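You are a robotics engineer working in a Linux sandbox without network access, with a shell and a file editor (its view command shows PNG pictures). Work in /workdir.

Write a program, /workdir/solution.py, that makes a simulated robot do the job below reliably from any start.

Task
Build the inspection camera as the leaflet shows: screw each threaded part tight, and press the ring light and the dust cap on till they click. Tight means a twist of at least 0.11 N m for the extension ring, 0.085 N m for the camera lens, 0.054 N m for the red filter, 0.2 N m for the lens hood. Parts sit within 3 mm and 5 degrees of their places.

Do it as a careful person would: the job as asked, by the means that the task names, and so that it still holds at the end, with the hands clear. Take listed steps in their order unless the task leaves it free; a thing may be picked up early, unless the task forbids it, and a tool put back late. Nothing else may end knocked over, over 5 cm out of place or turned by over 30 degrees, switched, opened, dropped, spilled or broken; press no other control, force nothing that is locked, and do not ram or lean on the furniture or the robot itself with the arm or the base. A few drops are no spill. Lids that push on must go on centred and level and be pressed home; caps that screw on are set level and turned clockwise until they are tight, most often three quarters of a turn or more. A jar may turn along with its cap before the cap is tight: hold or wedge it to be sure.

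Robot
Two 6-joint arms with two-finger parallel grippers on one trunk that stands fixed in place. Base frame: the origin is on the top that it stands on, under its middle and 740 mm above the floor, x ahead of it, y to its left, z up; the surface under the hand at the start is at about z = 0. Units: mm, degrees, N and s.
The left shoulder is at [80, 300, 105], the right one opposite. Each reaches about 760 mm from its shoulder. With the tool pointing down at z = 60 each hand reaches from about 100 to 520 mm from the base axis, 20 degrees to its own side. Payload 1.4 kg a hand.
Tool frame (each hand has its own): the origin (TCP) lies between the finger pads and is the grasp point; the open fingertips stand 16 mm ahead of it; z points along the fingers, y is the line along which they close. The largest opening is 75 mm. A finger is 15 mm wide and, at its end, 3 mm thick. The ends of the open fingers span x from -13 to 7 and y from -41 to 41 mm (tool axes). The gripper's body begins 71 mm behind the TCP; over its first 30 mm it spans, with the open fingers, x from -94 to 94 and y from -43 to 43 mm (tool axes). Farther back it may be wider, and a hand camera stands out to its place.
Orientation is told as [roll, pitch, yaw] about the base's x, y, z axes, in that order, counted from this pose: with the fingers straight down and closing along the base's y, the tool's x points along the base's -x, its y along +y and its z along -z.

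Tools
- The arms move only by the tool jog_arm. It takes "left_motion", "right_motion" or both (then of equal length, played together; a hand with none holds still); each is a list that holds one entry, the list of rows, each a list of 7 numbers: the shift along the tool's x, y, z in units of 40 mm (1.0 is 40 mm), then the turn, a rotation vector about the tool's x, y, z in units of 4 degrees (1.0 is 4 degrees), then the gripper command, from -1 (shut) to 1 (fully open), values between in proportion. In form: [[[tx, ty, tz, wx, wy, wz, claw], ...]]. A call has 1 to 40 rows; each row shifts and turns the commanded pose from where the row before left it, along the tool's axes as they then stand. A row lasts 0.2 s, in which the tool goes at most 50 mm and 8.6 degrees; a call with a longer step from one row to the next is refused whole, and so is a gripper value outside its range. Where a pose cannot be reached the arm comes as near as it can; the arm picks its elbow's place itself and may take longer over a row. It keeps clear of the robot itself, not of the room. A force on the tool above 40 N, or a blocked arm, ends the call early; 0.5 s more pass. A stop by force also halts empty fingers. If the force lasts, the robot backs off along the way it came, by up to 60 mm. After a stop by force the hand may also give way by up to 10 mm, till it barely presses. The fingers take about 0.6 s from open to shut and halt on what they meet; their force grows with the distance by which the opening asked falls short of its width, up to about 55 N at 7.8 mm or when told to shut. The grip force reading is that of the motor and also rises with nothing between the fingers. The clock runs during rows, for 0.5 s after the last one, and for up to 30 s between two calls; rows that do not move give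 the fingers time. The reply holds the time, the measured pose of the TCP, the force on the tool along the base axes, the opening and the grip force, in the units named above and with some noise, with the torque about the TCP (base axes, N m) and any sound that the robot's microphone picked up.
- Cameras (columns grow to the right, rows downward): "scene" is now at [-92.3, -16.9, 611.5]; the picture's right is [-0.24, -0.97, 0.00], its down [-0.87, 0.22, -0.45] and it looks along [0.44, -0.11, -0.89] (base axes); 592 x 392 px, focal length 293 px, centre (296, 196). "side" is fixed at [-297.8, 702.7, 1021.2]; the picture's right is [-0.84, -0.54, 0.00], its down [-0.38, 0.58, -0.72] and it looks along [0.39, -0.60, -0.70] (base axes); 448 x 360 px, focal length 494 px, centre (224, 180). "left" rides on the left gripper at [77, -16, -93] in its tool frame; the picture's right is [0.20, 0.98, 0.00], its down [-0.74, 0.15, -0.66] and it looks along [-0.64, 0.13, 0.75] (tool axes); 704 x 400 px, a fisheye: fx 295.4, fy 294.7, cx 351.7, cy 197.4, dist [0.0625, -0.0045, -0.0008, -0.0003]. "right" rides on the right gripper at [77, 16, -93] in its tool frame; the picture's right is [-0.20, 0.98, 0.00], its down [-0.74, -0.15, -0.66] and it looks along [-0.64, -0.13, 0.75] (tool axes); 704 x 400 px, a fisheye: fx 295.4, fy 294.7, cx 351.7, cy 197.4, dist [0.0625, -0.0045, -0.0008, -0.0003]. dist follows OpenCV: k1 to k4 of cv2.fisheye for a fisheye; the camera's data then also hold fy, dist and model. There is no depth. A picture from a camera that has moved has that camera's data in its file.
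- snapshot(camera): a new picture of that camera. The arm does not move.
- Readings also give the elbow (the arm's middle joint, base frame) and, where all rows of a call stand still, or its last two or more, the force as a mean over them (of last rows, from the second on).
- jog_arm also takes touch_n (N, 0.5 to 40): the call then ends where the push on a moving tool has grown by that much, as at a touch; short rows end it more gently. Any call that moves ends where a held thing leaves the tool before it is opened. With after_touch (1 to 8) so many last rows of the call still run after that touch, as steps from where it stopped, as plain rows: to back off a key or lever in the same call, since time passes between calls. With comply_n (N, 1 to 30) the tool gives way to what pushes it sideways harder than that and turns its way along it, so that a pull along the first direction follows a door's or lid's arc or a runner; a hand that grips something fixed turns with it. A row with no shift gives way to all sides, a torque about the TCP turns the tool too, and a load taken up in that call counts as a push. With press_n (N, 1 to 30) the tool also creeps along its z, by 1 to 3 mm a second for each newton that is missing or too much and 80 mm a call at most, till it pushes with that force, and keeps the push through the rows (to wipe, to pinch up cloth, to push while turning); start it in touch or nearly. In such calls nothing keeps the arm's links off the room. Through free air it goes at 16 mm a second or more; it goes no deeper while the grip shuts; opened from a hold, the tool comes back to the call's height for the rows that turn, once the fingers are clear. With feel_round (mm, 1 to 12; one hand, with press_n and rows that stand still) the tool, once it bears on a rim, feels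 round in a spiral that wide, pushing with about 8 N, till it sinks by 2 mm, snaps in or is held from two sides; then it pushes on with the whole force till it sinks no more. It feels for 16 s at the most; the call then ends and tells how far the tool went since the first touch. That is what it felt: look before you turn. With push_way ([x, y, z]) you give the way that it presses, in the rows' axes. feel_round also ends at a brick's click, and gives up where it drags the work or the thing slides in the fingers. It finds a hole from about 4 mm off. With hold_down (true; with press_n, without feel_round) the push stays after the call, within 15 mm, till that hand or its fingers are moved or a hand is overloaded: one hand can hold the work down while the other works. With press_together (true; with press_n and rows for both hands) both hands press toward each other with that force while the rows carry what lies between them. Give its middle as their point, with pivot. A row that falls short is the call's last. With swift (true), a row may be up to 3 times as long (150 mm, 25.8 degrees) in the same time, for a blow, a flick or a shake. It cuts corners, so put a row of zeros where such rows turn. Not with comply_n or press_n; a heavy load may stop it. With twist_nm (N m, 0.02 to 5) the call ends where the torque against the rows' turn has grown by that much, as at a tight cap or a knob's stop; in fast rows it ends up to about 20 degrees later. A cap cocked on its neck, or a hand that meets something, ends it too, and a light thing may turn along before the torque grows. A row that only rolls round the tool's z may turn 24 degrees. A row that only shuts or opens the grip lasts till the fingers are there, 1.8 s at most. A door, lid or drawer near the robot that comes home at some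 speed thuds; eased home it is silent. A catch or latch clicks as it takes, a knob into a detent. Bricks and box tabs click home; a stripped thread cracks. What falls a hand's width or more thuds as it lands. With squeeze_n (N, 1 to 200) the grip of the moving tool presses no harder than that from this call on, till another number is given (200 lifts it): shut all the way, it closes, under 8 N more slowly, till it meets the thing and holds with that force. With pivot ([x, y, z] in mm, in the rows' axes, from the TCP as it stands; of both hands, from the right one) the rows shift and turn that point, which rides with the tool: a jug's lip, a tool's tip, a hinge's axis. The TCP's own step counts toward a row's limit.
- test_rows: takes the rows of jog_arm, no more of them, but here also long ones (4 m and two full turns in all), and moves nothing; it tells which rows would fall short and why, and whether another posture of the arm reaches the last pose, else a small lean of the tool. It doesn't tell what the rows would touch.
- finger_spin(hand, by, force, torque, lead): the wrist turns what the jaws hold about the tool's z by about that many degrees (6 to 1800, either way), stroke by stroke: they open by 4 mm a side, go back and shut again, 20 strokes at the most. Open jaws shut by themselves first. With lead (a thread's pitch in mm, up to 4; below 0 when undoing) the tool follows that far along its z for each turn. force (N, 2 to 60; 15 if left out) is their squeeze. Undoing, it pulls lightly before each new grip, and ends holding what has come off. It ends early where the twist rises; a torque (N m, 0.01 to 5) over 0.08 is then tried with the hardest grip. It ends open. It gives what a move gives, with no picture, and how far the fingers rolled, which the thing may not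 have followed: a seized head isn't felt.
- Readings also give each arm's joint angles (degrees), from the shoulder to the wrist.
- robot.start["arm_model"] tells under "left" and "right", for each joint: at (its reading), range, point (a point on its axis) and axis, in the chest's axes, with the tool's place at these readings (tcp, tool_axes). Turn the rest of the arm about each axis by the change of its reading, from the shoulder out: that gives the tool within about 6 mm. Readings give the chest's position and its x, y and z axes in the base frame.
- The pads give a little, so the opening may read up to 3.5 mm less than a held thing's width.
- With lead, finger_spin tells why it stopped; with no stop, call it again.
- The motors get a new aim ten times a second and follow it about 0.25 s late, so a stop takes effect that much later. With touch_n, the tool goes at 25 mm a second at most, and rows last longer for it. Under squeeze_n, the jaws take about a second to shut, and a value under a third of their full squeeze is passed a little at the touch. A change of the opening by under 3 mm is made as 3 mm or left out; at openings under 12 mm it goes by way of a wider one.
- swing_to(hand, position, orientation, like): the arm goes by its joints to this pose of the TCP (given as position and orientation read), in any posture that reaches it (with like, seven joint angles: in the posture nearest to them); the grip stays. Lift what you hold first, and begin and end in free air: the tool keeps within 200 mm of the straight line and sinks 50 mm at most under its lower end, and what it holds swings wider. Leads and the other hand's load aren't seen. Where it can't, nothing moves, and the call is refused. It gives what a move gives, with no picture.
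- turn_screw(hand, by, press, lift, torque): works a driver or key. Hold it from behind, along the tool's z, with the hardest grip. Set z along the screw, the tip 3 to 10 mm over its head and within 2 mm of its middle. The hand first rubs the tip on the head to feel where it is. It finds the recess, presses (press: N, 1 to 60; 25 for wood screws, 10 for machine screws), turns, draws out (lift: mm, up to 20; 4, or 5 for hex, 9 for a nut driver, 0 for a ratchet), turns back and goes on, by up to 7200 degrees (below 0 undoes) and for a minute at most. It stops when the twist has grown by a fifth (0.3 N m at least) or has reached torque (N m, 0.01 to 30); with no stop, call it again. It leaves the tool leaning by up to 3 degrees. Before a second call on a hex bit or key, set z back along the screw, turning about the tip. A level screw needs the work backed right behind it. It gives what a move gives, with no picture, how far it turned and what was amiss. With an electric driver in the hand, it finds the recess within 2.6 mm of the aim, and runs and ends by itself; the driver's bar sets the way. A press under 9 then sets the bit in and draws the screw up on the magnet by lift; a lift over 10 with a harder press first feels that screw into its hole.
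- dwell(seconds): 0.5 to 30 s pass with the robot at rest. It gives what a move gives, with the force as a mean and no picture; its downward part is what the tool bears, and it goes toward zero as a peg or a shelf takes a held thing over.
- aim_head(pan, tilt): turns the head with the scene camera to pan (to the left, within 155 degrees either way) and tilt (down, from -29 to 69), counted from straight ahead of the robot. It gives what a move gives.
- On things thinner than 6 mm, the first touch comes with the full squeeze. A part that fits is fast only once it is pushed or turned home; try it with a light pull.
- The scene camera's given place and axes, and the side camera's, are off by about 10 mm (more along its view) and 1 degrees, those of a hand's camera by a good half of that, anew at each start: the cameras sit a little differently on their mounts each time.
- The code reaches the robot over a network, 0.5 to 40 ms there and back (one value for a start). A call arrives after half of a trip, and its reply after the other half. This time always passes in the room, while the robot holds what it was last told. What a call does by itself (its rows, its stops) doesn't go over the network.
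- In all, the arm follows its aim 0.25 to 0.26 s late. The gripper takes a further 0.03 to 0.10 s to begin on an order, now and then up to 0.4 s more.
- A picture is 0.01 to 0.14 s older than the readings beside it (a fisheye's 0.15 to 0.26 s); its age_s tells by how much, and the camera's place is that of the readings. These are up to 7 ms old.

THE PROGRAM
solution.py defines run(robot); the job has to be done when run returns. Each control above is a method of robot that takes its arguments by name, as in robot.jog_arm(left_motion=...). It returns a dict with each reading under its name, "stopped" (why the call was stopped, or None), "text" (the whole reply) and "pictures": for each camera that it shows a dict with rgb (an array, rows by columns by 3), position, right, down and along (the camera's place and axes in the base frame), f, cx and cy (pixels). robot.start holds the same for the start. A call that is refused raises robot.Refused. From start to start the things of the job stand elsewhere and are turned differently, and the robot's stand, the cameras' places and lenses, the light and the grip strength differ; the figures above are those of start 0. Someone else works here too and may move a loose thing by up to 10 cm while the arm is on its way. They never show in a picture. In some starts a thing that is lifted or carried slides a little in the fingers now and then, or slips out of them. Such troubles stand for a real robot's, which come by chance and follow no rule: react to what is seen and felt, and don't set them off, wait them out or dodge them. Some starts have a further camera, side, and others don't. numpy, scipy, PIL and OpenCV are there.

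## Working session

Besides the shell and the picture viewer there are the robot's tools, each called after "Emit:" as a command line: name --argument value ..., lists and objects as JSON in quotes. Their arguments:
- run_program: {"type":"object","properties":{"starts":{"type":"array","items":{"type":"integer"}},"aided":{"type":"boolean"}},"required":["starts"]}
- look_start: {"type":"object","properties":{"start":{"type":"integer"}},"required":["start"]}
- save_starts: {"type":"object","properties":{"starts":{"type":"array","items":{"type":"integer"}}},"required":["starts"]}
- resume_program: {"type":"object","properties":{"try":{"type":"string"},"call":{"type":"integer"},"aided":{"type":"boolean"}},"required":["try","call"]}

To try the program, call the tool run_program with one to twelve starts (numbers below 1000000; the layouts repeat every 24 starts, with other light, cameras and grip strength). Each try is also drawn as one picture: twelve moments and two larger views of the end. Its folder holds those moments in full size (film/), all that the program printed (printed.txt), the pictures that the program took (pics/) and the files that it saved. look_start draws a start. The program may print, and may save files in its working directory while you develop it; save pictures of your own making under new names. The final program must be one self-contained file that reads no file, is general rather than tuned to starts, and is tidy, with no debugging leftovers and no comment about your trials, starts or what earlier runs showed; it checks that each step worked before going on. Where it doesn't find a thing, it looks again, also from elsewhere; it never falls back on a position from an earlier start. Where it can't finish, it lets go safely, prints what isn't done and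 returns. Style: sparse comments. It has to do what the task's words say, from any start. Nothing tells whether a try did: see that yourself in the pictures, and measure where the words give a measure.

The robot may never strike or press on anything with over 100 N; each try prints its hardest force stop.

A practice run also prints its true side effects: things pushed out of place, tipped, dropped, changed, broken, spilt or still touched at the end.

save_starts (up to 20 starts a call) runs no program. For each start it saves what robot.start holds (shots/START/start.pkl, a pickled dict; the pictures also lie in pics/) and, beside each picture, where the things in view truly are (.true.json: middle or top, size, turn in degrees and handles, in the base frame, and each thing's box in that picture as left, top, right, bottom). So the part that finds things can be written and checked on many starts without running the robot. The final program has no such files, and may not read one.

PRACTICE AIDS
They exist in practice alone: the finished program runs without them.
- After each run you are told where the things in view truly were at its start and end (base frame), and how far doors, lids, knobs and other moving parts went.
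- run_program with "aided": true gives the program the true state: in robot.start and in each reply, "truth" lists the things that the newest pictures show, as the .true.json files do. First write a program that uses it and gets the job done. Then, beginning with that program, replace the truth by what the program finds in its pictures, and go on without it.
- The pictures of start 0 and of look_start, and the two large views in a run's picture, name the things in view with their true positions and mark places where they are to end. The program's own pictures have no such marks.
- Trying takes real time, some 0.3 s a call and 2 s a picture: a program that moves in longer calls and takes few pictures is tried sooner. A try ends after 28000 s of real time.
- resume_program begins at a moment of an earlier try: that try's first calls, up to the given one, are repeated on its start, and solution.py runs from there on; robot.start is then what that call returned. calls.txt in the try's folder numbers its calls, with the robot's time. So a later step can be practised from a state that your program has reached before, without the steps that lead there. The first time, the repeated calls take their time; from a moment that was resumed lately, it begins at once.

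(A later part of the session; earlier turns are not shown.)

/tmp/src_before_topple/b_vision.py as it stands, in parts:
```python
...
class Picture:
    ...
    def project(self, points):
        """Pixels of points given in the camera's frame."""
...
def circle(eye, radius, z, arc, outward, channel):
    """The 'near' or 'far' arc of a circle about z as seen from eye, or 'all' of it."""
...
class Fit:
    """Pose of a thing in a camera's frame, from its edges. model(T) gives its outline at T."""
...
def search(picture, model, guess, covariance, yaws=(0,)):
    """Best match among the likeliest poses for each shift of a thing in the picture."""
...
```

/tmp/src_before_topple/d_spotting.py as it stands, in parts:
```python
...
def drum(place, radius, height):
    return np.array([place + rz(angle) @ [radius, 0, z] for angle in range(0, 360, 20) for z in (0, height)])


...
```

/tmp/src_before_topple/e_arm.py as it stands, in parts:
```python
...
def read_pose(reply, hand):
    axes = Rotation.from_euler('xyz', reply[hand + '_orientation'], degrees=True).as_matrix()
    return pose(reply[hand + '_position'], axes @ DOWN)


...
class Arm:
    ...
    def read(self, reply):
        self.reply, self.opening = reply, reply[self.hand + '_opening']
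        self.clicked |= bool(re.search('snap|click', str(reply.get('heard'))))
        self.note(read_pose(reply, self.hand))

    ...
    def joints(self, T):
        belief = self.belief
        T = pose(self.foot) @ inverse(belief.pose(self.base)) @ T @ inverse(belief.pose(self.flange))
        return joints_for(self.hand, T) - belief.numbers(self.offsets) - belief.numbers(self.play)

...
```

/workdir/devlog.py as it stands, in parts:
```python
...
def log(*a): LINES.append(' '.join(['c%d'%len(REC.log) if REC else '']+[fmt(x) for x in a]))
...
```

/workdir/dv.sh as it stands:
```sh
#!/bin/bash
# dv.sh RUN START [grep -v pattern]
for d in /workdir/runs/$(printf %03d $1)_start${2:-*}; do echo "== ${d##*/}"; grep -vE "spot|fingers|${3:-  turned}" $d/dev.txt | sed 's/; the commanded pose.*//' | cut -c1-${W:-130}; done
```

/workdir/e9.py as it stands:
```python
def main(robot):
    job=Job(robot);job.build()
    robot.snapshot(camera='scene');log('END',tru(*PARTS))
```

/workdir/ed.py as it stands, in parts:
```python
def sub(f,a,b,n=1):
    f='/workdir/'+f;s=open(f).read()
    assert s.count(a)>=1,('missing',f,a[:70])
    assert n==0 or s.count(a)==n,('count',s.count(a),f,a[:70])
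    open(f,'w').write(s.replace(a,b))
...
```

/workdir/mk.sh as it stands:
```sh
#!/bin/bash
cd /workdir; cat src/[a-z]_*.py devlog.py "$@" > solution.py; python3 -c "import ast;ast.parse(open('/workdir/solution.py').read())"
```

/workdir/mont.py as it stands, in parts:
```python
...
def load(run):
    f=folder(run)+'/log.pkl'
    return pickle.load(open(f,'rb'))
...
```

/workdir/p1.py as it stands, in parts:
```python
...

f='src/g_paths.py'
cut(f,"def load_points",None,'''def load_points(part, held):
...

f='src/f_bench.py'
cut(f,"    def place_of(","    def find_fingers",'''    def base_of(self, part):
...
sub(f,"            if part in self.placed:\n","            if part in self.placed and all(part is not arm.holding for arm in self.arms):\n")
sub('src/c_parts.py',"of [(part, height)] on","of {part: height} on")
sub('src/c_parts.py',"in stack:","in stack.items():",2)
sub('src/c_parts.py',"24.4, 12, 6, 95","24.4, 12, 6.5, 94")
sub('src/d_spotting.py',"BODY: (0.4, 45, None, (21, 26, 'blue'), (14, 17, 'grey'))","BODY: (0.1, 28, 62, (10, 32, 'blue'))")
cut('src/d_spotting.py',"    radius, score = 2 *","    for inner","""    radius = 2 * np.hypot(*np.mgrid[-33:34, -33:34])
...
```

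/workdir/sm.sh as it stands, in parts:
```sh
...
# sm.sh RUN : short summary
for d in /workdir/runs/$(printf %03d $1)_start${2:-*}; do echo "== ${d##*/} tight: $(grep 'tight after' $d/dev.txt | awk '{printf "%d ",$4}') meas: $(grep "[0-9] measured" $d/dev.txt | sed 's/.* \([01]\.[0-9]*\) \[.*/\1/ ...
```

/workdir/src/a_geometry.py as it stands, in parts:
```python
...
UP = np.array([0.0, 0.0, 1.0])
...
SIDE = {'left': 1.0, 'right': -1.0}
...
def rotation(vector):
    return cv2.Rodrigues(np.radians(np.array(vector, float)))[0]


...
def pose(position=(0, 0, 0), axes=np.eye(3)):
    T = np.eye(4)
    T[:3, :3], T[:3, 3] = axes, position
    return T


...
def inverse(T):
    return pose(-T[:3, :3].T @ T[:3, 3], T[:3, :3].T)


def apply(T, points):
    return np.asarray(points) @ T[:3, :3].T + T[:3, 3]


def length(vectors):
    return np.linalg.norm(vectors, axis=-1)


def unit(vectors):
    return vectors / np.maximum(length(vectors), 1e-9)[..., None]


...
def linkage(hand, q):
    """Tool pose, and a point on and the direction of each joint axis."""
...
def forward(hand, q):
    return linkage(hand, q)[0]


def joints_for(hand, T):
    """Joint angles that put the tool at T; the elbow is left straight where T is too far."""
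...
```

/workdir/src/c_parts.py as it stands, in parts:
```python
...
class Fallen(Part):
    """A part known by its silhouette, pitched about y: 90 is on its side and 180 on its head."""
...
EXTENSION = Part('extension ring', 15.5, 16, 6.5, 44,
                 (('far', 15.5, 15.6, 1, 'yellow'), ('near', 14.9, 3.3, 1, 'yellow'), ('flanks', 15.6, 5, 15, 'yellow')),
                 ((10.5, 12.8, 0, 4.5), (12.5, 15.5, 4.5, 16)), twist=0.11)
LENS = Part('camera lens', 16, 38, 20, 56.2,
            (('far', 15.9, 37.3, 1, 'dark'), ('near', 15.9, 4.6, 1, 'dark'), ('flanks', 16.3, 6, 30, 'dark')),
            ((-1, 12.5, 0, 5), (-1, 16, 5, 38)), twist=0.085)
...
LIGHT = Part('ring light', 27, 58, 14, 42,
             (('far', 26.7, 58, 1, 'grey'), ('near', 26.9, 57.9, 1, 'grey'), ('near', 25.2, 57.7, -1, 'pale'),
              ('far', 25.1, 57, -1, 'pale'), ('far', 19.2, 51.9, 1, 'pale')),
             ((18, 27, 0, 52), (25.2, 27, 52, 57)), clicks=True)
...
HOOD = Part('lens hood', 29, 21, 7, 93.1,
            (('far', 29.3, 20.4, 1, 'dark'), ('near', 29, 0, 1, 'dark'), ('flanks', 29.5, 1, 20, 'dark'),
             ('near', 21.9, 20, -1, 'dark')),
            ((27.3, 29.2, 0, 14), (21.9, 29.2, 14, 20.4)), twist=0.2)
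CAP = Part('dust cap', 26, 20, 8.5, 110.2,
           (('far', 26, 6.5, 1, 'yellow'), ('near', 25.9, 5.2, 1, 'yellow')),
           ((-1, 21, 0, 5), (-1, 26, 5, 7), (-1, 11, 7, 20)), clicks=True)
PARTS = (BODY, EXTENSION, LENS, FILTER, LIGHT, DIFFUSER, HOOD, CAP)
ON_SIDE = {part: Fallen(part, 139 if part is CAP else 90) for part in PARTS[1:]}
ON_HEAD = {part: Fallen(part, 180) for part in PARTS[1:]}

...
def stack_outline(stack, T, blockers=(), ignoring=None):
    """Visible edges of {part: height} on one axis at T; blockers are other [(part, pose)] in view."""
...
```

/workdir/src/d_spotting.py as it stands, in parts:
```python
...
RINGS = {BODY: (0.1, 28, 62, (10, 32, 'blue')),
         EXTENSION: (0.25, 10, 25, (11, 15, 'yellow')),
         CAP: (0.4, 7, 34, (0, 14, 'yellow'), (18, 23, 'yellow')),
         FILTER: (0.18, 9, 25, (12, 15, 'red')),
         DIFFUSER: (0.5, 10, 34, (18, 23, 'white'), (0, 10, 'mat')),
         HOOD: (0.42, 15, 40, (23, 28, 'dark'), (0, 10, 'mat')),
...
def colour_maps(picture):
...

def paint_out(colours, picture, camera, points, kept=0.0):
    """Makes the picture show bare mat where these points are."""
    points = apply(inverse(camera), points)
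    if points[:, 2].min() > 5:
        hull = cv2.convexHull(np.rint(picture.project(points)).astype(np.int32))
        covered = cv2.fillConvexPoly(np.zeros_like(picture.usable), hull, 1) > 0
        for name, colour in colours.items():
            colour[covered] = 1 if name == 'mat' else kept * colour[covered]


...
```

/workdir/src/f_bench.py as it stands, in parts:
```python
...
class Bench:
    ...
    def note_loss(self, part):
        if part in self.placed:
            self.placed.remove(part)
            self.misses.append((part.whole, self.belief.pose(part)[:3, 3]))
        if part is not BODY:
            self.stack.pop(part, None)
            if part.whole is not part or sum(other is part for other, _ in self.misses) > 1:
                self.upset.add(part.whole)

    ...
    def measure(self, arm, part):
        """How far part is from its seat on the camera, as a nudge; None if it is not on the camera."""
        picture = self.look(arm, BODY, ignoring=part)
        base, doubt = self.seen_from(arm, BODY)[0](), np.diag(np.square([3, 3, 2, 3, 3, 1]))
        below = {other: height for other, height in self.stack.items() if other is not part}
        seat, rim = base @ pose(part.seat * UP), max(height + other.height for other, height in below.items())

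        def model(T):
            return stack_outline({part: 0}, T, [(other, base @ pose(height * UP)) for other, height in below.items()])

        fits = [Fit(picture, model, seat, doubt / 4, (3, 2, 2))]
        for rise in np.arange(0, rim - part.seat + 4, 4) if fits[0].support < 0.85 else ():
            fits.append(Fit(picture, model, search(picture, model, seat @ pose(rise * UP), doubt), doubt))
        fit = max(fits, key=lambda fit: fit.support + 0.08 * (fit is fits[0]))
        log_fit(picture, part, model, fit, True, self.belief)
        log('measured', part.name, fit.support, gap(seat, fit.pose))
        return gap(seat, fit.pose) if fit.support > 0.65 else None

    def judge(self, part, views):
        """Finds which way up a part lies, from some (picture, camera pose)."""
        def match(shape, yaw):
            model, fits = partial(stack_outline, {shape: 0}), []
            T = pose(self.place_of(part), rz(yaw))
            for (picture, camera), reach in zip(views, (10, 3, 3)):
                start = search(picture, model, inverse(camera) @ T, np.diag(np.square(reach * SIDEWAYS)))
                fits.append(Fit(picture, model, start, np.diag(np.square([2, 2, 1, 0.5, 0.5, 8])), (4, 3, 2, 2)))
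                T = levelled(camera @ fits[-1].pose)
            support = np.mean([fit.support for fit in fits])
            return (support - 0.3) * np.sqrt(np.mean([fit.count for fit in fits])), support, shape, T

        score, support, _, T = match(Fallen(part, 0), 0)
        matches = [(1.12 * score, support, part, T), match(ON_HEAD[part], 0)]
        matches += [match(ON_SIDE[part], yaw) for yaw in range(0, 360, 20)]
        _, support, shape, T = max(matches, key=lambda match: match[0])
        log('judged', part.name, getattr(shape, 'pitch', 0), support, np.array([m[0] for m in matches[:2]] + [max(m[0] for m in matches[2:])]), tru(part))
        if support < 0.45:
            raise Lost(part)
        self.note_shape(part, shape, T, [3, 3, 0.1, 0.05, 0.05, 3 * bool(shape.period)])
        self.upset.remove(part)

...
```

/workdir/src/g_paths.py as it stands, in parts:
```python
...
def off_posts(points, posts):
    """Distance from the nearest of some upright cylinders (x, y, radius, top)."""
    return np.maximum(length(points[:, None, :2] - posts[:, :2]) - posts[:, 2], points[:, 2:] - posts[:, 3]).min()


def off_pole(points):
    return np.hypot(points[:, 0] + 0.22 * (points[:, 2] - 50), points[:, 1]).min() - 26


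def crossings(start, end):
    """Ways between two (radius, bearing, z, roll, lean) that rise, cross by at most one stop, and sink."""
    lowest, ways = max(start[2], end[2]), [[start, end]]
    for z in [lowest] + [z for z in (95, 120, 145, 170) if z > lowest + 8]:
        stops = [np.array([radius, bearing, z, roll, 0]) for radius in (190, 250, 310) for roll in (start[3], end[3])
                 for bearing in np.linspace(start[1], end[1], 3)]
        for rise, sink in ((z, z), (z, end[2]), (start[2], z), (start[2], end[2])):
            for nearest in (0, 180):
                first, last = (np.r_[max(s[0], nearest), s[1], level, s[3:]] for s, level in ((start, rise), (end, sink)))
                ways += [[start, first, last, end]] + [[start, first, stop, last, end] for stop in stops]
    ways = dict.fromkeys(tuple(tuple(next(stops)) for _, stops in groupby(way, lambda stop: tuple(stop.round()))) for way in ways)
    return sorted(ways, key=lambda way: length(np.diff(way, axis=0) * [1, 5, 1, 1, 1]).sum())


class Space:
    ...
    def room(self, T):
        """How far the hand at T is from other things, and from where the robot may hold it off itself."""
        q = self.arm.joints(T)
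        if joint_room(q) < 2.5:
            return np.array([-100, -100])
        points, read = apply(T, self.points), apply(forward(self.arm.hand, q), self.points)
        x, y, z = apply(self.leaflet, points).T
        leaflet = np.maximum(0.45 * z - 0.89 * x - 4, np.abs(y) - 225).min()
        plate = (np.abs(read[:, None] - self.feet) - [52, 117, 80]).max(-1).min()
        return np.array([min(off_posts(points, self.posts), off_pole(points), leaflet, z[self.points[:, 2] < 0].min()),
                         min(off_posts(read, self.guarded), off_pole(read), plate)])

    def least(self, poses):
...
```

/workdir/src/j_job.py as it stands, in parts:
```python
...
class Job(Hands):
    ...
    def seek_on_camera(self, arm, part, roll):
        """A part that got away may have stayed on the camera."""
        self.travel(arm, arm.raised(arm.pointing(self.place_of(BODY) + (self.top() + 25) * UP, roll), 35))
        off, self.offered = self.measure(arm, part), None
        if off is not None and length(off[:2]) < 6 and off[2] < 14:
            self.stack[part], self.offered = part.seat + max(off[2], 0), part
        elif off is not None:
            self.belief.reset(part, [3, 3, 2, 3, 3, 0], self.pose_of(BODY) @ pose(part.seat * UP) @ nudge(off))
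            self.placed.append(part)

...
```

```bash
cd /workdir && cat fm.py cl.py swap.py replay.py ed.py
```

```text
# python3 fm.py "RUN.START:calls RUN.START:calls" [cols] [scale] [crop] [nodots]
from mont import *
cols=int(sys.argv[2]) if len(sys.argv)>2 else 3;z=float(sys.argv[3]) if len(sys.argv)>3 else 1.5
crop=eval('np.s_['+(sys.argv[4] if len(sys.argv)>4 and sys.argv[4] else '60:330,215:485')+']')
ims=[];lb=[]
for item in sys.argv[1].split():
  run,sel=item.split(':');d=load(run)
  for c in np.ravel(eval(sel)):
    e=d['log'][c-1] if c<=len(d['log']) else {'call':''}
    if e['call']!='snapshot': continue
    p=list(e['r']['pictures'].values())[0];im=cv2.imdecode(p['png'],1)[crop]
    im=cv2.resize((255*(im/255.)**.75).astype(np.uint8),None,fx=z,fy=z,interpolation=cv2.INTER_CUBIC);s=str(c)
    for f in e.get('fits',[]) if len(sys.argv)<6 else []:
        for u in f['uv'][::2]: cv2.circle(im,tuple(np.rint((u-[crop[1].start or 0,crop[0].start or 0]+.5)*z-.5).astype(int).tolist()),1,(255,0,255) if f['taken'] else (255,60,0),-1)
    fs=e.get('fits',[]);fs=fs[:1]+fs[1:][-1:]
    s+=''.join(' %s %.2f/%d/%.0f%s'%(f['name'].split()[-1][:4],f['support'],f['count'],f['surprise'],'' if f['taken'] else 'X') for f in fs)
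    ims.append(np.ascontiguousarray(im[::-1,::-1] if 'scene' not in e['r']['pictures'] else im));lb.append(s)
montage(ims,cols,labels=lb);print(len(ims))
from mont import *
d=load(sys.argv[1]);h=sys.argv[4];names=sys.argv[5:] or ['camera body']
for c in range(int(sys.argv[2]),int(sys.argv[3])+1):
    e=d['log'][c-1];r=e['r'];T={t['name']:t for t in r.get('truth') or []}
    print(c,e['call'][:4],len(e['args'].get(h+'_motion',[[]])[0]) or '',*[x for x in (r.get(h+'_position'),r.get(h+'_joint angles') and [round(a) for a in np.delete(r[h+'_joint angles'],2)],r.get(h+'_opening'),r.get('heard')) if x is not None],*[(T[n]['centre'],T[n]['tilt']) for n in names if n in T and e['call']!='snapshot'],*['%s %.2f'%(f['name'].split()[-1],f['support']) for f in e.get('fits',[])])
# replay a run with its own code up to a call, then hand the state to the current sources
import sys;sys.path.insert(0,'/workdir')
from replay import *
import types,time
def state(run,upto):
    f='/tmp/state_%s_%d.pkl'%(run,upto)
    if not os.path.exists(f):
        g=replay(run,upto);J=g['JOB'];N=lambda p:p.name if hasattr(p,'name') else p
        pickle.dump(dict(slots={N(k):v for k,v in J.belief.slots.items()},refs={N(k):v for k,v in J.belief.references.items()},mean=J.belief.mean,cov=J.belief.covariance,
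          arms=[dict(q=a.q,aim=a.aim,width=a.width,opening=a.opening,holding=N(a.holding)) for a in J.arms],stack={N(k):v for k,v in J.stack.items()},placed=[N(p) for p in J.placed],leaflet=J.leaflet,todo=[N(p) for p in J.todo]),open(f,'wb'))
    s=pickle.load(open(f,'rb'));m=types.ModuleType('sol');sys.modules['sol']=m
    exec(''.join(open(f).read() for f in sorted(glob.glob('/workdir/src/[a-z]_*.py'))+['/workdir/devlog.py']),m.__dict__)
    class R: start=pickle.load(open(folder(run)+'/log.pkl','rb'))['start']
    J=m.Job(R);B={p.name:p for p in m.PARTS};P=lambda k:B.get(k,k)
    J.belief.slots={P(k):v for k,v in s['slots'].items()};J.belief.references={P(k):v for k,v in s['refs'].items()};J.belief.mean=s['mean'];J.belief.covariance=s['cov']
    for a,d in zip(J.arms,s['arms']): vars(a).update(d);a.holding=P(a.holding);a.allows=lambda *a:True
    J.stack={P(k):v for k,v in s['stack'].items()};J.placed=[P(p) for p in s['placed']];J.todo=[P(p) for p in s['todo']];J.leaflet=s['leaflet']
    return m,J
# replays a run's log through that run's own solution.py; hook(g, call_no) is called before each call
import sys,glob,pickle,cv2,numpy as np,os
def folder(run):
    a=run.split('.');return sorted(glob.glob('/workdir/runs/%03d_start%s'%(int(a[0]),a[1] if len(a)>1 else '*')))[0]
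class Done(BaseException): pass
class Fake:
    class Refused(Exception): pass
    def __init__(s,d,upto,hook): s.d=d;s.start=d['start'];s.i=0;s.upto=upto;s.hook=hook
    def __getattr__(s,n):
        def f(**k):
            if s.hook: s.hook(s.i)
            if s.i>=min(s.upto,len(s.d['log'])): raise Done
            e=s.d['log'][s.i];s.i+=1
            if e['call']!=n: print('DIVERGED at',s.i,e['call'],n);raise Done
            if not e['r']: raise s.Refused('refused')
            r=dict(e['r']);r['pictures']={c:{**p,'rgb':cv2.imdecode(p['png'],1)} for c,p in r['pictures'].items()}
            return r
        return f
def replay(run,upto=10**9,hook=None,patch=None,quiet=True,current=False):
    F=folder(run);d=pickle.load(open(F+'/log.pkl','rb'));g={'__name__':'sol'}
    import types;m=types.ModuleType('sol');sys.modules['sol']=m;g=m.__dict__
    src='/workdir/solution.py' if current else F+'/solution.py'
    exec(compile(open(src).read(),src,'exec'),g)
    if quiet: g['log']=lambda *a:None
    init=g['Job'].__init__
    def keep(self,*a): g['JOB']=self;init(self,*a)
    g['Job'].__init__=keep;g['Rec'].save=lambda s:None
    if patch: patch(g)
    try: g['run'](Fake(d,upto,(lambda i:hook(g,i)) if hook else None))
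    except Done: pass
    return g
def sub(f,a,b,n=1):
    f='/workdir/'+f;s=open(f).read()
    assert s.count(a)>=1,('missing',f,a[:70])
    assert n==0 or s.count(a)==n,('count',s.count(a),f,a[:70])
    open(f,'w').write(s.replace(a,b))
def cut(f,a,z,b=''):
    f='/workdir/'+f;s=open(f).read();i=s.index(a);j=s.index(z,i+1) if z else len(s)
    open(f,'w').write(s[:i]+b+s[j:])
```

```bash
cd /workdir && export OMP_NUM_THREADS=1 && python3 cl.py 24.24 432 447 right 'lens hood' | cut -c1-250; python3 fm.py "24.24:[434,436,437,438,449,451,453,455]" 3 1.2
```

```text
432 snap 
433 jog_ 14 [307.9, -153.5, 82.0] [58, 10, 118, 60, 126, -73] 75.1 ([322.0, -161.0, 11.0], 0)
434 snap  light 0.99 hood 0.84
435 jog_ 7 [307.5, -154.1, 40.8] [58, 14, 124, 50, 127, -73] 75.1 ([322.0, -161.0, 11.0], 0)
436 snap  light 0.96 hood 0.88
437 jog_ 7 [307.9, -153.9, 17.3] [58, 18, 126, 45, 127, -73] 75.1 ([322.0, -161.0, 11.0], 0)
438 snap  light 1.00 hood 0.57 hood 0.58
439 jog_ 2 [307.8, -154.4, 17.7] [58, 18, 126, 45, 127, -73] 75.1 ([322.0, -161.0, 11.0], 0)
440 jog_ 2 [307.8, -154.3, 17.8] [58, 18, 126, 45, 127, -73] 75.1 ([322.0, -161.0, 11.0], 0)
441 jog_ 11 [308.8, -154.7, 78.2] [58, 10, 119, 59, 127, -73] 75.1 ([322.0, -161.0, 11.0], 0)
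442 jog_ 29 [234.5, -429.1, 143.3] [-37, -4, 104, 78, 90, 1] 75.1 ([322.0, -161.0, 11.0], 0)
443 swin  [234.1, -429.0, 143.1] [-37, -4, 104, 78, 90, 1] 75.1 ([322.0, -161.0, 11.0], 0)
444 aim_  [234.1, -429.0, 143.1] [-37, -4, 104, 78, 90, 1] 75.1 ([322.0, -161.0, 11.0], 0)
445 snap 
446 test  ([322.0, -161.0, 11.0], 0)
447 jog_  [234.1, -429.1, 143.1] [-37, -4, 104, 78, 90, 1] 75.1 ([322.0, -161.0, 11.0], 0)
5
```

View /workdir/v/a.png

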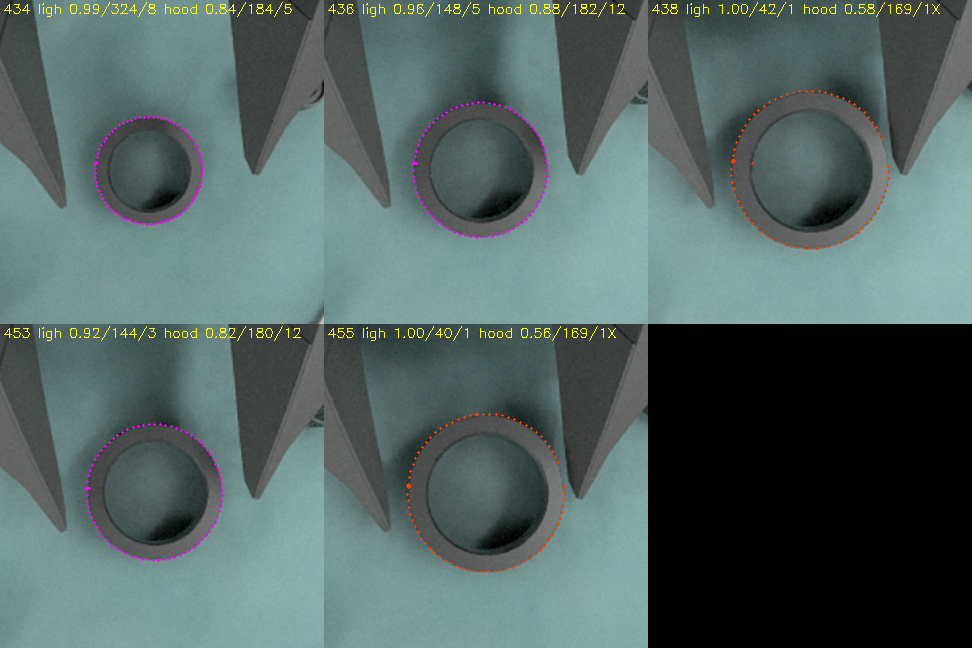

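```bash
cd /workdir && export OMP_NUM_THREADS=1 && cat > /tmp/lf.py <<'E'
from mont import *
d=load(sys.argv[1]);last=None
for i,e in enumerate(d['log']):
    for t in e['r'].get('truth') or []:
        if 'leaflet' in t['name']:
            k=(tuple(t['centre']),t.get('yaw'),t.get('tilt'))
            if k!=last: print(i+1,e['call'],k,e['r'].get('left_position'),e['r'].get('right_position'),e['r'].get('right_orientation'));last=k
print(t if 'leaf' in t['name'] else [t for t in d['start']['truth'] if 'leaf' in t['name']])
E
python3 /tmp/lf.py 24.24; W=170 ./dv.sh 24 24 | tail -22
```

```text
1 swing_to ((571.0, -112.0, 133.0), -89.0, 0) [235.8, 430.4, 139.5] [399.8, -291.8, 122.3] [1.3, 0.4, -0.6]
172 jog_arm ((573.0, -112.0, 133.0), -89.0, 0) [222.2, 436.1, 138.3] [334.4, -61.3, 39.4] [3.9, 39.9, -38.4]
177 jog_arm ((574.0, -112.0, 133.0), -89.0, 0) [222.2, 436.1, 138.3] [335.1, -60.7, 37.8] [4.7, 39.7, -37.7]
178 jog_arm ((577.0, -111.0, 133.0), -89.0, 0) [222.2, 436.1, 138.3] [332.7, -60.3, 34.1] [3.2, 40.3, -38.4]
{'name': 'leaflet', 'centre': [577.0, -111.0, 133.0], 'size': [420.0, 193.0, 265.0], 'yaw': -89.0, 'tilt': 0, 'foot_top_z': [0.0, 265.0]}
c523 judged dust cap 0 1.00 [9.81 4.32 1.85] cap 197,-53,0 y-106 t0
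c524 tested 6 7 
c525 tested 26 7 
c526 tested 6 0 
c540 unsettled [-1.37 0.72 -1.87]
c541 picked dust cap right 72.00 40.00 20.50
c544 tested 26 0 
c545 TROUBLE the dust cap is not where it was ring 238,180,0 y-82 t0 | body 93,-104,0 y114 t0
c549 tested 25 0 
c554 tested 23 0 
c556 VIEW dust cap right
c557 tested 11 0 
c559 VIEW dust cap right
c560 tested 11 0 
c562 VIEW dust cap right
c562 judged dust cap 0 1.00 [9.81 4.02 1.34] cap 258,-71,0 y102 t0
c562 RESULT 0 cap 258,-71,0 y102 t0
c568 VIEW dust cap right
c570 VIEW dust cap right
c572 VIEW dust cap right
c572 judged dust cap 0 1.00 [9.81 4.37 1.70] cap 258,-71,0 y102 t0
c572 RESULT 1 cap 258,-71,0 y102 t0
```

```bash
cd /workdir && export OMP_NUM_THREADS=1 && python3 cl.py 24.24 168 181 right 'leaflet' 'camera lens' | cut -c1-250; python3 - <<'E'
import cv2,numpy as np
a=cv2.imread('/workdir/start0/pics/000_side.png');print(a.shape)
b=cv2.imread('/workdir/start0/pics/000_scene.png');print(b.shape)
import glob;print(sorted(glob.glob('/workdir/runs/024_start24/film/*')))
E
```

```text
168 jog_ 30 [336.6, -62.7, 92.9] [20, 38, 77, 85, 54, 54] 54.0 ([571.0, -112.0, 133.0], 0) ([334.0, -63.0, 16.0], 90)
169 snap  cap 1.00 filter 0.89 lens 0.78
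170 jog_ 6 [332.1, -63.3, 60.7] [21, 40, 82, 78, 54, 54] 54.0 ([571.0, -112.0, 133.0], 0) ([334.0, -63.0, 16.0], 90)
171 snap  cap 1.00 lens 0.71
172 jog_ 9 [334.4, -61.3, 39.4] [21, 41, 84, 74, 54, 54] 54.0 ([573.0, -112.0, 133.0], 0) ([334.0, -63.0, 16.0], 90)
173 snap  cap 1.00 lens 0.60
174 jog_ 5 [334.7, -60.5, 38.7] [21, 41, 85, 73, 54, 54] 54.0 ([573.0, -112.0, 133.0], 0) ([334.0, -63.0, 16.0], 90)
175 jog_ 5 [335.4, -61.3, 38.2] [21, 41, 85, 73, 54, 54] 54.0 ([573.0, -112.0, 133.0], 0) ([334.0, -63.0, 16.0], 90)
176 jog_ 5 [334.9, -60.7, 38.3] [21, 41, 85, 73, 54, 54] 54.0 ([573.0, -112.0, 133.0], 0) ([334.0, -63.0, 16.0], 90)
177 jog_ 5 [335.1, -60.7, 37.8] [21, 41, 85, 73, 54, 54] 54.0 ([574.0, -112.0, 133.0], 0) ([334.0, -63.0, 16.0], 90)
178 jog_ 5 [332.7, -60.3, 34.1] [21, 42, 84, 73, 54, 54] 54.0 ([577.0, -111.0, 133.0], 0) ([334.0, -63.0, 16.0], 90)
179 jog_ 5 [333.4, -61.3, 33.5] [21, 42, 85, 73, 54, 54] 54.0 ([577.0, -111.0, 133.0], 0) ([334.0, -63.0, 16.0], 90)
180 jog_ 5 [333.2, -61.0, 33.3] [21, 42, 85, 73, 54, 54] 54.0 ([577.0, -111.0, 133.0], 0) ([334.0, -63.0, 16.0], 90)
181 jog_ 5 [333.2, -60.9, 33.3] [21, 42, 85, 73, 54, 54] 54.0 ([577.0, -111.0, 133.0], 0) ([334.0, -63.0, 16.0], 90)
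(360, 448, 3)
(392, 592, 3)
['/workdir/runs/024_start24/film/00_0s.png', '/workdir/runs/024_start24/film/01_55s.png', '/workdir/runs/024_start24/film/02_109s.png', '/workdir/runs/024_start24/film/03_161s.png', '/workdir/runs/024_start24/film/04_245s.png', '/workdir/runs/024_start24/film/05_379s.png', '/workdir/runs/024_start24/film/06_556s.png', '/workdir/runs/024_start24/film/07_698s.png', '/workdir/runs/024_start24/film/08_834s.png', '/workdir/runs/024_start24/film/09_861s.png', '/workdir/runs/024_start24/film/10_908s.png', '/workdir/runs/024_start24/film/11_1004s.png']
```

View /workdir/runs/024_start24/film.png

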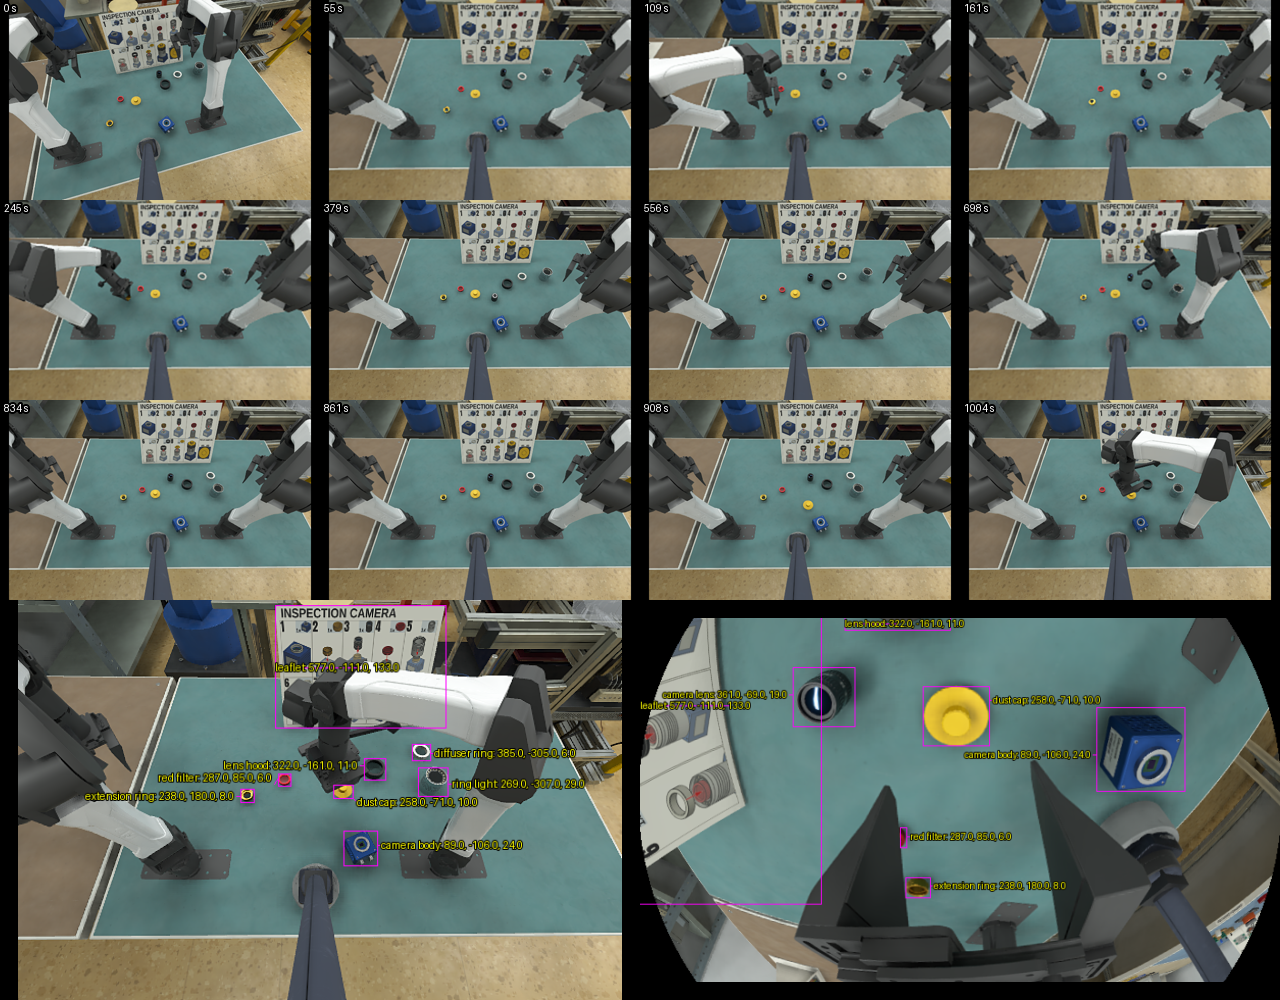

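```bash
cd /workdir && python3 - <<'E'
import cv2,numpy as np
F='/workdir/runs/024_start24/film/'
ims=[]
for f,(x,y) in (('02_109s.png',(220,150)),('04_245s.png',(200,130)),('07_698s.png',(390,110)),('11_1004s.png',(350,120))):
    a=cv2.imread(F+f);print(a.shape)
    c=a[max(0,y-90):max(0,y-90)+180,x-100:x+100]
    ims.append(cv2.resize((255*(c/255.)**.6).astype(np.uint8),None,fx=3,fy=3,interpolation=cv2.INTER_CUBIC))
cv2.imwrite('v/a.png',np.vstack([np.hstack(ims[:2]),np.hstack(ims[2:])]))
E
```

```text
(400, 640, 3)
(400, 640, 3)
(400, 640, 3)
(400, 640, 3)
```

View /workdir/v/a.png

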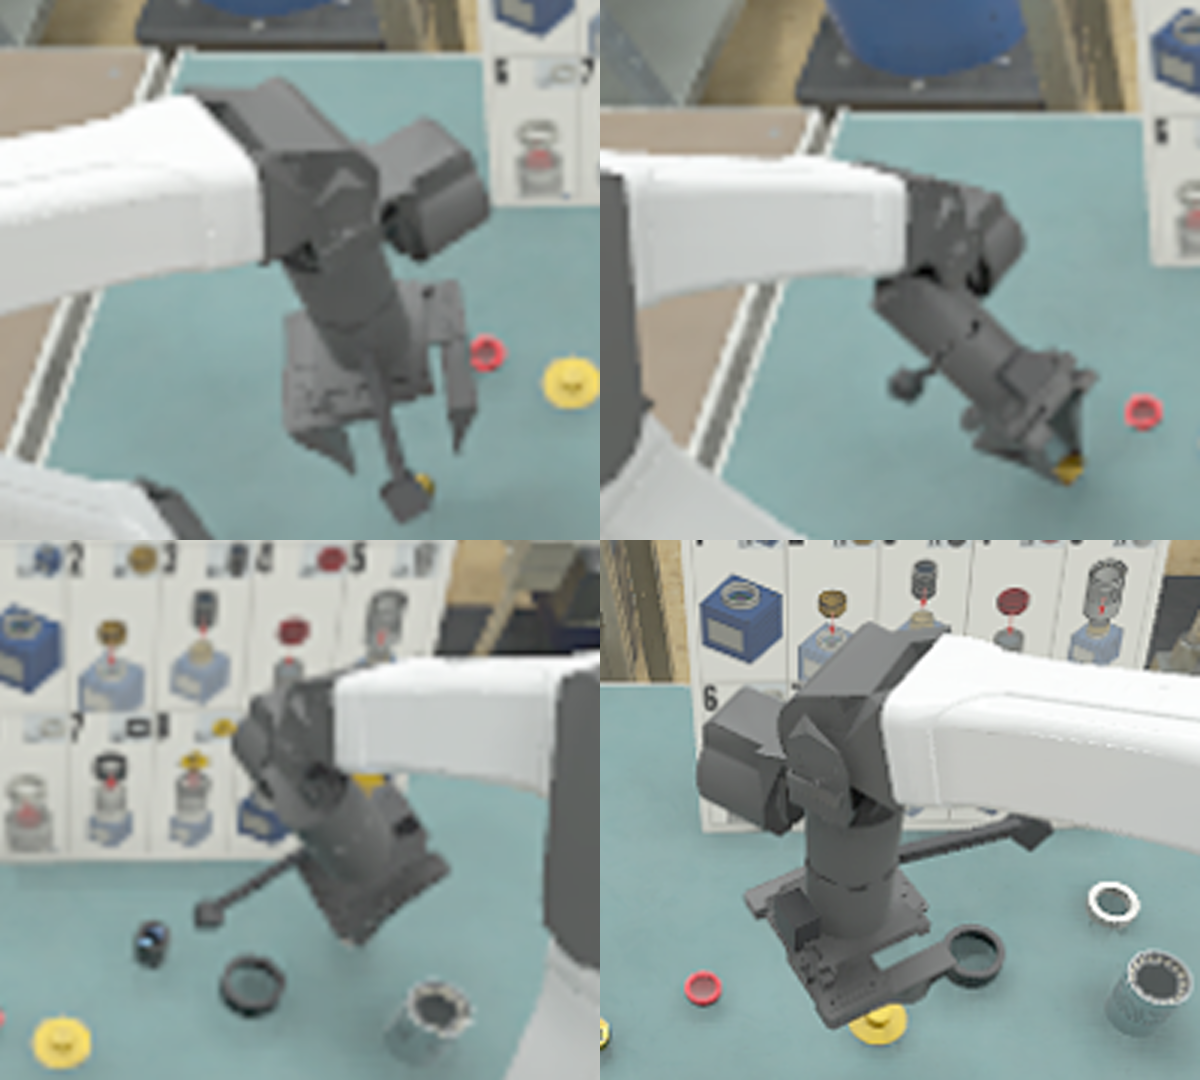

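```bash
cd /workdir && export OMP_NUM_THREADS=1 && cat > /tmp/wm.py <<'E'
import glob,pickle,types,sys
m=types.ModuleType('sol');sys.modules['sol']=m
exec(''.join(open(f).read() for f in sorted(glob.glob('/workdir/src/[a-z]_*.py'))+['/workdir/devlog.py']),m.__dict__)
from sol import *
ims=[]
for s,cam,hand in ((0,'side','left'),(0,'side','right'),(0,'scene','left'),(0,'scene','right')):
    d=pickle.load(open('/workdir/shots/%d/start.pkl'%s,'rb'));P=Picture(d['pictures'][cam])
    q=joints_for(hand,read_pose(d,hand));T,pts,ax=linkage(hand,q);w=pts[4];f=SIDE[hand]*ax[4];u=unit(pts[3]-w)
    pr=lambda p:P.project(apply(inverse(P.given),np.array(p)))
    c=pr(w).astype(int);z=6;x0,y0=max(0,c[0]-50),max(0,c[1]-50)
    im=cv2.resize((255*(P.rgb[y0:y0+100,x0:x0+100,::-1]/255)**.6).astype(np.uint8),None,fx=z,fy=z,interpolation=cv2.INTER_CUBIC)
    def dot(p,col): cv2.circle(im,tuple(np.rint((pr(p)-[x0,y0]+.5)*z).astype(int).tolist()),2,col,-1)
    dot(w,(0,255,0));dot(T[:3,3],(0,255,0));dot(pts[3],(0,255,0))
    for a in range(0,360,15):
        dot(w+100*f+30*rotation(a*f)@u,(0,0,255))
    ims.append(im)
cv2.imwrite('/workdir/v/a.png',np.vstack([np.hstack(ims[:2]),np.hstack(ims[2:])]))
E
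python3 /tmp/wm.py
```

```text
(no output)
```

View /workdir/v/a.png

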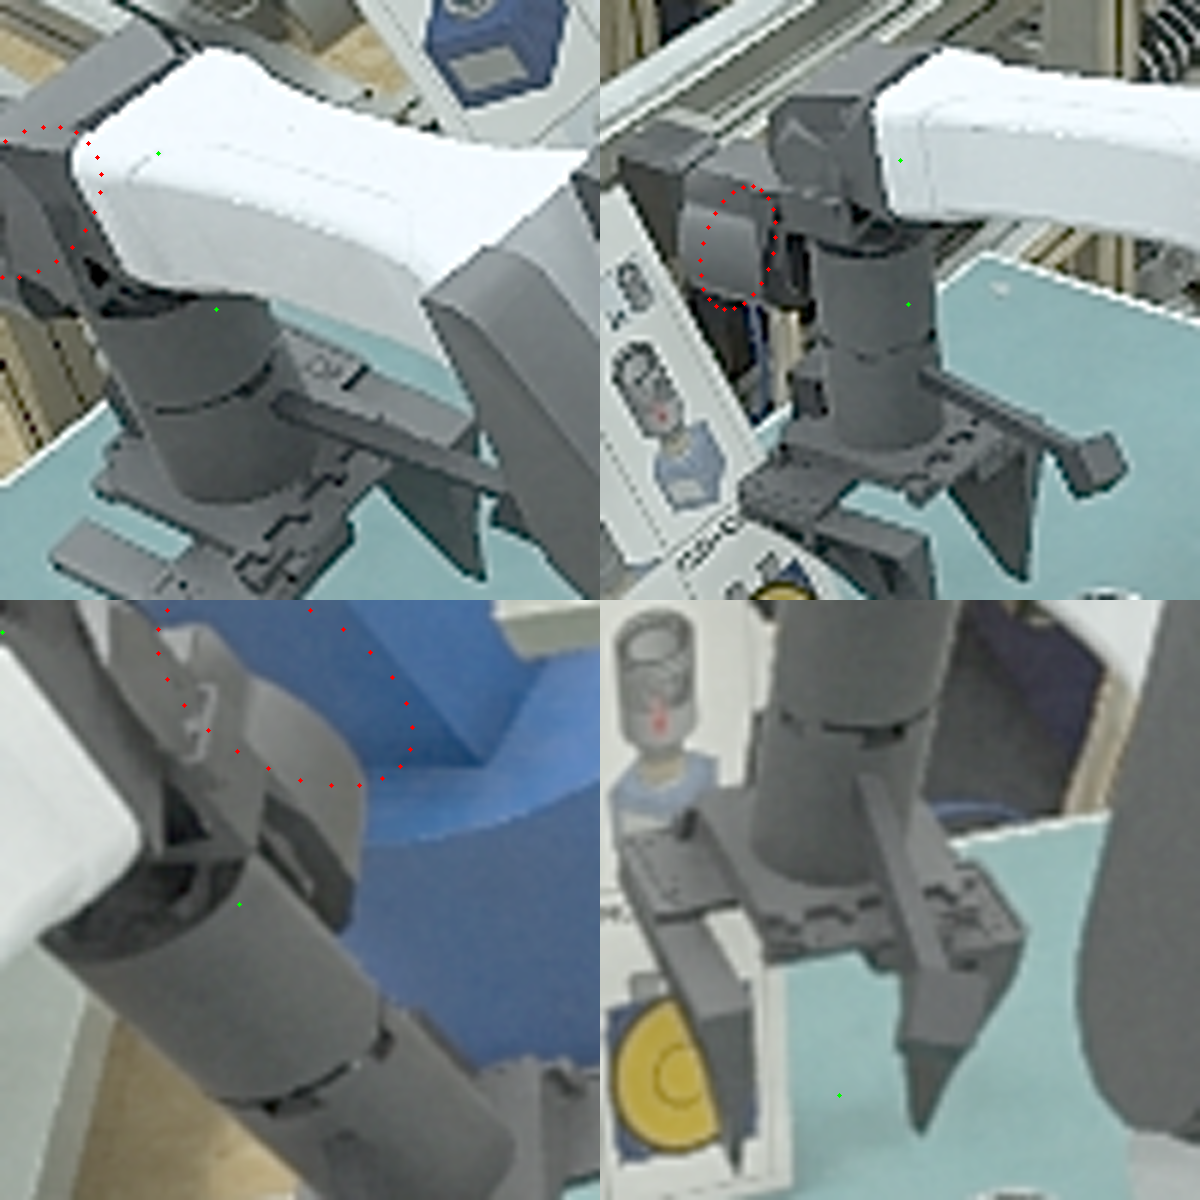

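```bash
cd /workdir && export OMP_NUM_THREADS=1 && cp -r src /tmp/src_0930 && cat > /tmp/p.py <<'E'
from ed import *
sub('src/g_paths.py','''        points, read = apply(T, self.points), apply(forward(self.arm.hand, q), self.points)
        x, y, z = apply(self.leaflet, points).T
        leaflet = np.maximum(0.45 * z - 0.89 * x - 4, np.abs(y) - 225).min()
        plate = (np.abs(read[:, None] - self.feet) - [52, 117, 80]).max(-1).min()
        return np.array([min(off_posts(points, self.posts), off_pole(points), leaflet, z[self.points[:, 2] < 0].min()),
                         min(off_posts(read, self.guarded), off_pole(read), plate)])
''','''        reading, joints, axes = linkage(self.arm.hand, q)
        points, read = apply(T, self.points), apply(reading, self.points)
        motor = joints[4:5] + 80 * SIDE[self.arm.hand] * axes[4]
        leaflet = min(off_sheet(apply(self.leaflet, points)), off_sheet(apply(self.leaflet, motor)) - 36)
        plate = (np.abs(read[:, None] - self.feet) - [52, 117, 80]).max(-1).min()
        return np.array([min(off_posts(points, self.posts), off_pole(points), leaflet, points[self.points[:, 2] < 0, 2].min()),
                         min(off_posts(read, self.guarded), off_pole(read), off_pole(motor) - 36, plate)])
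''')
sub('src/g_paths.py','''def crossings(''','''def off_sheet(points):
    return np.maximum(0.45 * points[:, 2] - 0.89 * points[:, 0] - 4, np.abs(points[:, 1]) - 225).min()


def crossings(''')
sub('src/j_job.py','''        self.placed.remove(part)
        self.stack[part] = part.seat + (4''','''        self.placed.remove(part)
        self.upset.discard(part)
        self.stack[part] = part.seat + (4''')
sub('src/j_job.py','''        if off is not None and length(off[:2]) < 6 and off[2] < 14:
            self.stack[part], self.offered = part.seat + max(off[2], 0), part
        elif off is not None:
''','''        if off is None:
            return self.upset.add(part)
        self.upset.discard(part)
        if length(off[:2]) < 6 and off[2] < 14:
            self.stack[part], self.offered = part.seat + max(off[2], 0), part
        else:
''')
sub('src/f_bench.py','''        matches = [(1.12 * score, support, part, T), match(ON_HEAD[part], 0)]
        matches += [match(ON_SIDE[part], yaw) for yaw in range(0, 360, 20)]
''','''        matches = [(1.12 * score, support, part, T)] + [match(ON_SIDE[part], yaw) for yaw in range(0, 360, 20)]
        matches += [match(ON_HEAD[part], 0)] if part in ON_HEAD else []
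''')
sub('src/f_bench.py',"np.array([m[0] for m in matches[:2]] + [max(m[0] for m in matches[2:])])","np.array([matches[0][0], max(m[0] for m in matches[1:19]), matches[-1][0]])")
sub('src/c_parts.py','ON_HEAD = {part: Fallen(part, 180) for part in PARTS[1:]}','ON_HEAD = {part: Fallen(part, 180) for part in (EXTENSION, LENS, LIGHT, HOOD, CAP)}')
sub('src/d_spotting.py','''def paint_out(''','''def colour_share(picture, part, T):
    """How much of a part at T, in the camera's frame, shows the part's colour."""
    _, height, _, (inner, outer, colour), *_ = RINGS[part]
    pixels = picture.project(apply(T, drum(height * UP, (inner + outer) / 2, 0, 5)))
    return cv2.remap(colour_maps(picture)[colour], np.float32([pixels]), None, cv2.INTER_LINEAR).mean()


def paint_out(''')
E
python3 /tmp/p.py && cat > /tmp/cs.py <<'E'
import glob,pickle,types,sys,re,collections
m=types.ModuleType('sol');sys.modules['sol']=m
exec(''.join(open(f).read() for f in sorted(glob.glob('/workdir/src/[a-z]_*.py'))+['/workdir/devlog.py']),m.__dict__)
from sol import *
B={p.name:p for p in PARTS};pos=collections.defaultdict(list);neg=collections.defaultdict(list)
for F in sorted(glob.glob('/workdir/runs/02[01]_*')+glob.glob('/workdir/runs/019_*')):
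    d=pickle.load(open(F+'/log.pkl','rb'));L=open(F+'/dev.txt').read()
    def pic(c):
        e=d['log'][c-1];p=list(e['r']['pictures'].values())[0];return Picture({**p,'rgb':cv2.imdecode(p['png'],1)}),e
    def false(P,base,nxt):
        below={p:p.seat for p in PARTS[:PARTS.index(nxt)]};seat=base@pose(nxt.seat*UP);rim=max(h+o.height for o,h in below.items());doubt=np.diag(np.square([3,3,2,3,3,1]))
        model=lambda T:stack_outline({nxt:0},T,[(o,base@pose(h*UP)) for o,h in below.items()])
        fits=[Fit(P,model,seat,doubt/4,(3,2,2))]+[Fit(P,model,search(P,model,seat@pose(r*UP),doubt),doubt) for r in np.arange(0,rim-nxt.seat+4,4)]
        f=max(fits,key=lambda f:f.support);neg[nxt.name].append((f.support,colour_share(P,nxt,f.pose)))
    for c,n in re.findall(r'c(\d+) measured (\w+ \w+)',L):
        P,e=pic(int(c));f=e['fits'][-1];part=B[n]
        if f['support']>.65:
            pos[n].append((f['support'],colour_share(P,part,f['pose'])))
            if part is not CAP: false(P,f['pose']@pose(-part.seat*UP),PARTS[PARTS.index(part)+1])
    k=0
    for i,e in enumerate(d['log'][:int(re.search(r'c(\d+) picked ext',L)[1])]):
        for f in e.get('fits',[]):
            if f['name']=='camera body' and f['support']>.8 and f['count']>150 and 130<length(f['pose'][:3,3])<260 and k<1: false(pic(i+1)[0],f['pose'],EXTENSION);k+=1
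for n in B:
    if n in pos:
        a,b=np.array(pos[n]),np.array(neg[n]);print(n,'pos',a.min(0),np.median(a,0),'neg',b.max(0),b[b[:,0]>.6])
E
python3 /tmp/cs.py | tr -s ' \n' ' ' | sed 's/ \([a-z]* [a-z]* pos\)/\n\1/g'
```

```text
extension ring pos [0.76 0. ] [0.88 1. ] neg [0.87 0. ] [[0.65 0. ] [0.8 0. ] [0.87 0. ] [0.74 0. ] [0.77 0. ] [0.63 0. ] [0.76 0. ] [0.8 0. ] [0.66 0. ] [0.74 0. ] [0.73 0. ] [0.63 0. ] [0.7 0. ]]
camera lens pos [0.87 0.86] [0.98 0.92] neg [0.49 0.73] []
red filter pos [0.98 1. ] [1. 1.] neg [0.51 0. ] []
ring light pos [0.91 0.9 ] [0.98 1. ] neg [0.21 1. ] []
diffuser ring pos [0.94 0.94] [1. 0.99] neg [0.83 0.02] [[0.7 0. ] [0.61 0. ] [0.79 0.02] [0.62 0.02] [0.76 0.01] [0.71 0. ] [0.83 0.02] [0.63 0. ] [0.68 0. ] [0.75 0.01] [0.78 0. ] [0.64 0.02]]
lens hood pos [0.93 0.99] [1. 1.] neg [0.35 0.03] []
dust cap pos [1. 1.] [1. 1.] neg [0.53 0. ] [] 
```

```bash
cd /workdir && python3 - <<'E'
from ed import *
sub('src/f_bench.py',"if fit.support > 0.65 else None","if fit.support > 0.65 and colour_share(picture, part, fit.pose) > 0.4 else None")
E
./mk.sh e9.py
```

```text
(no output)
```

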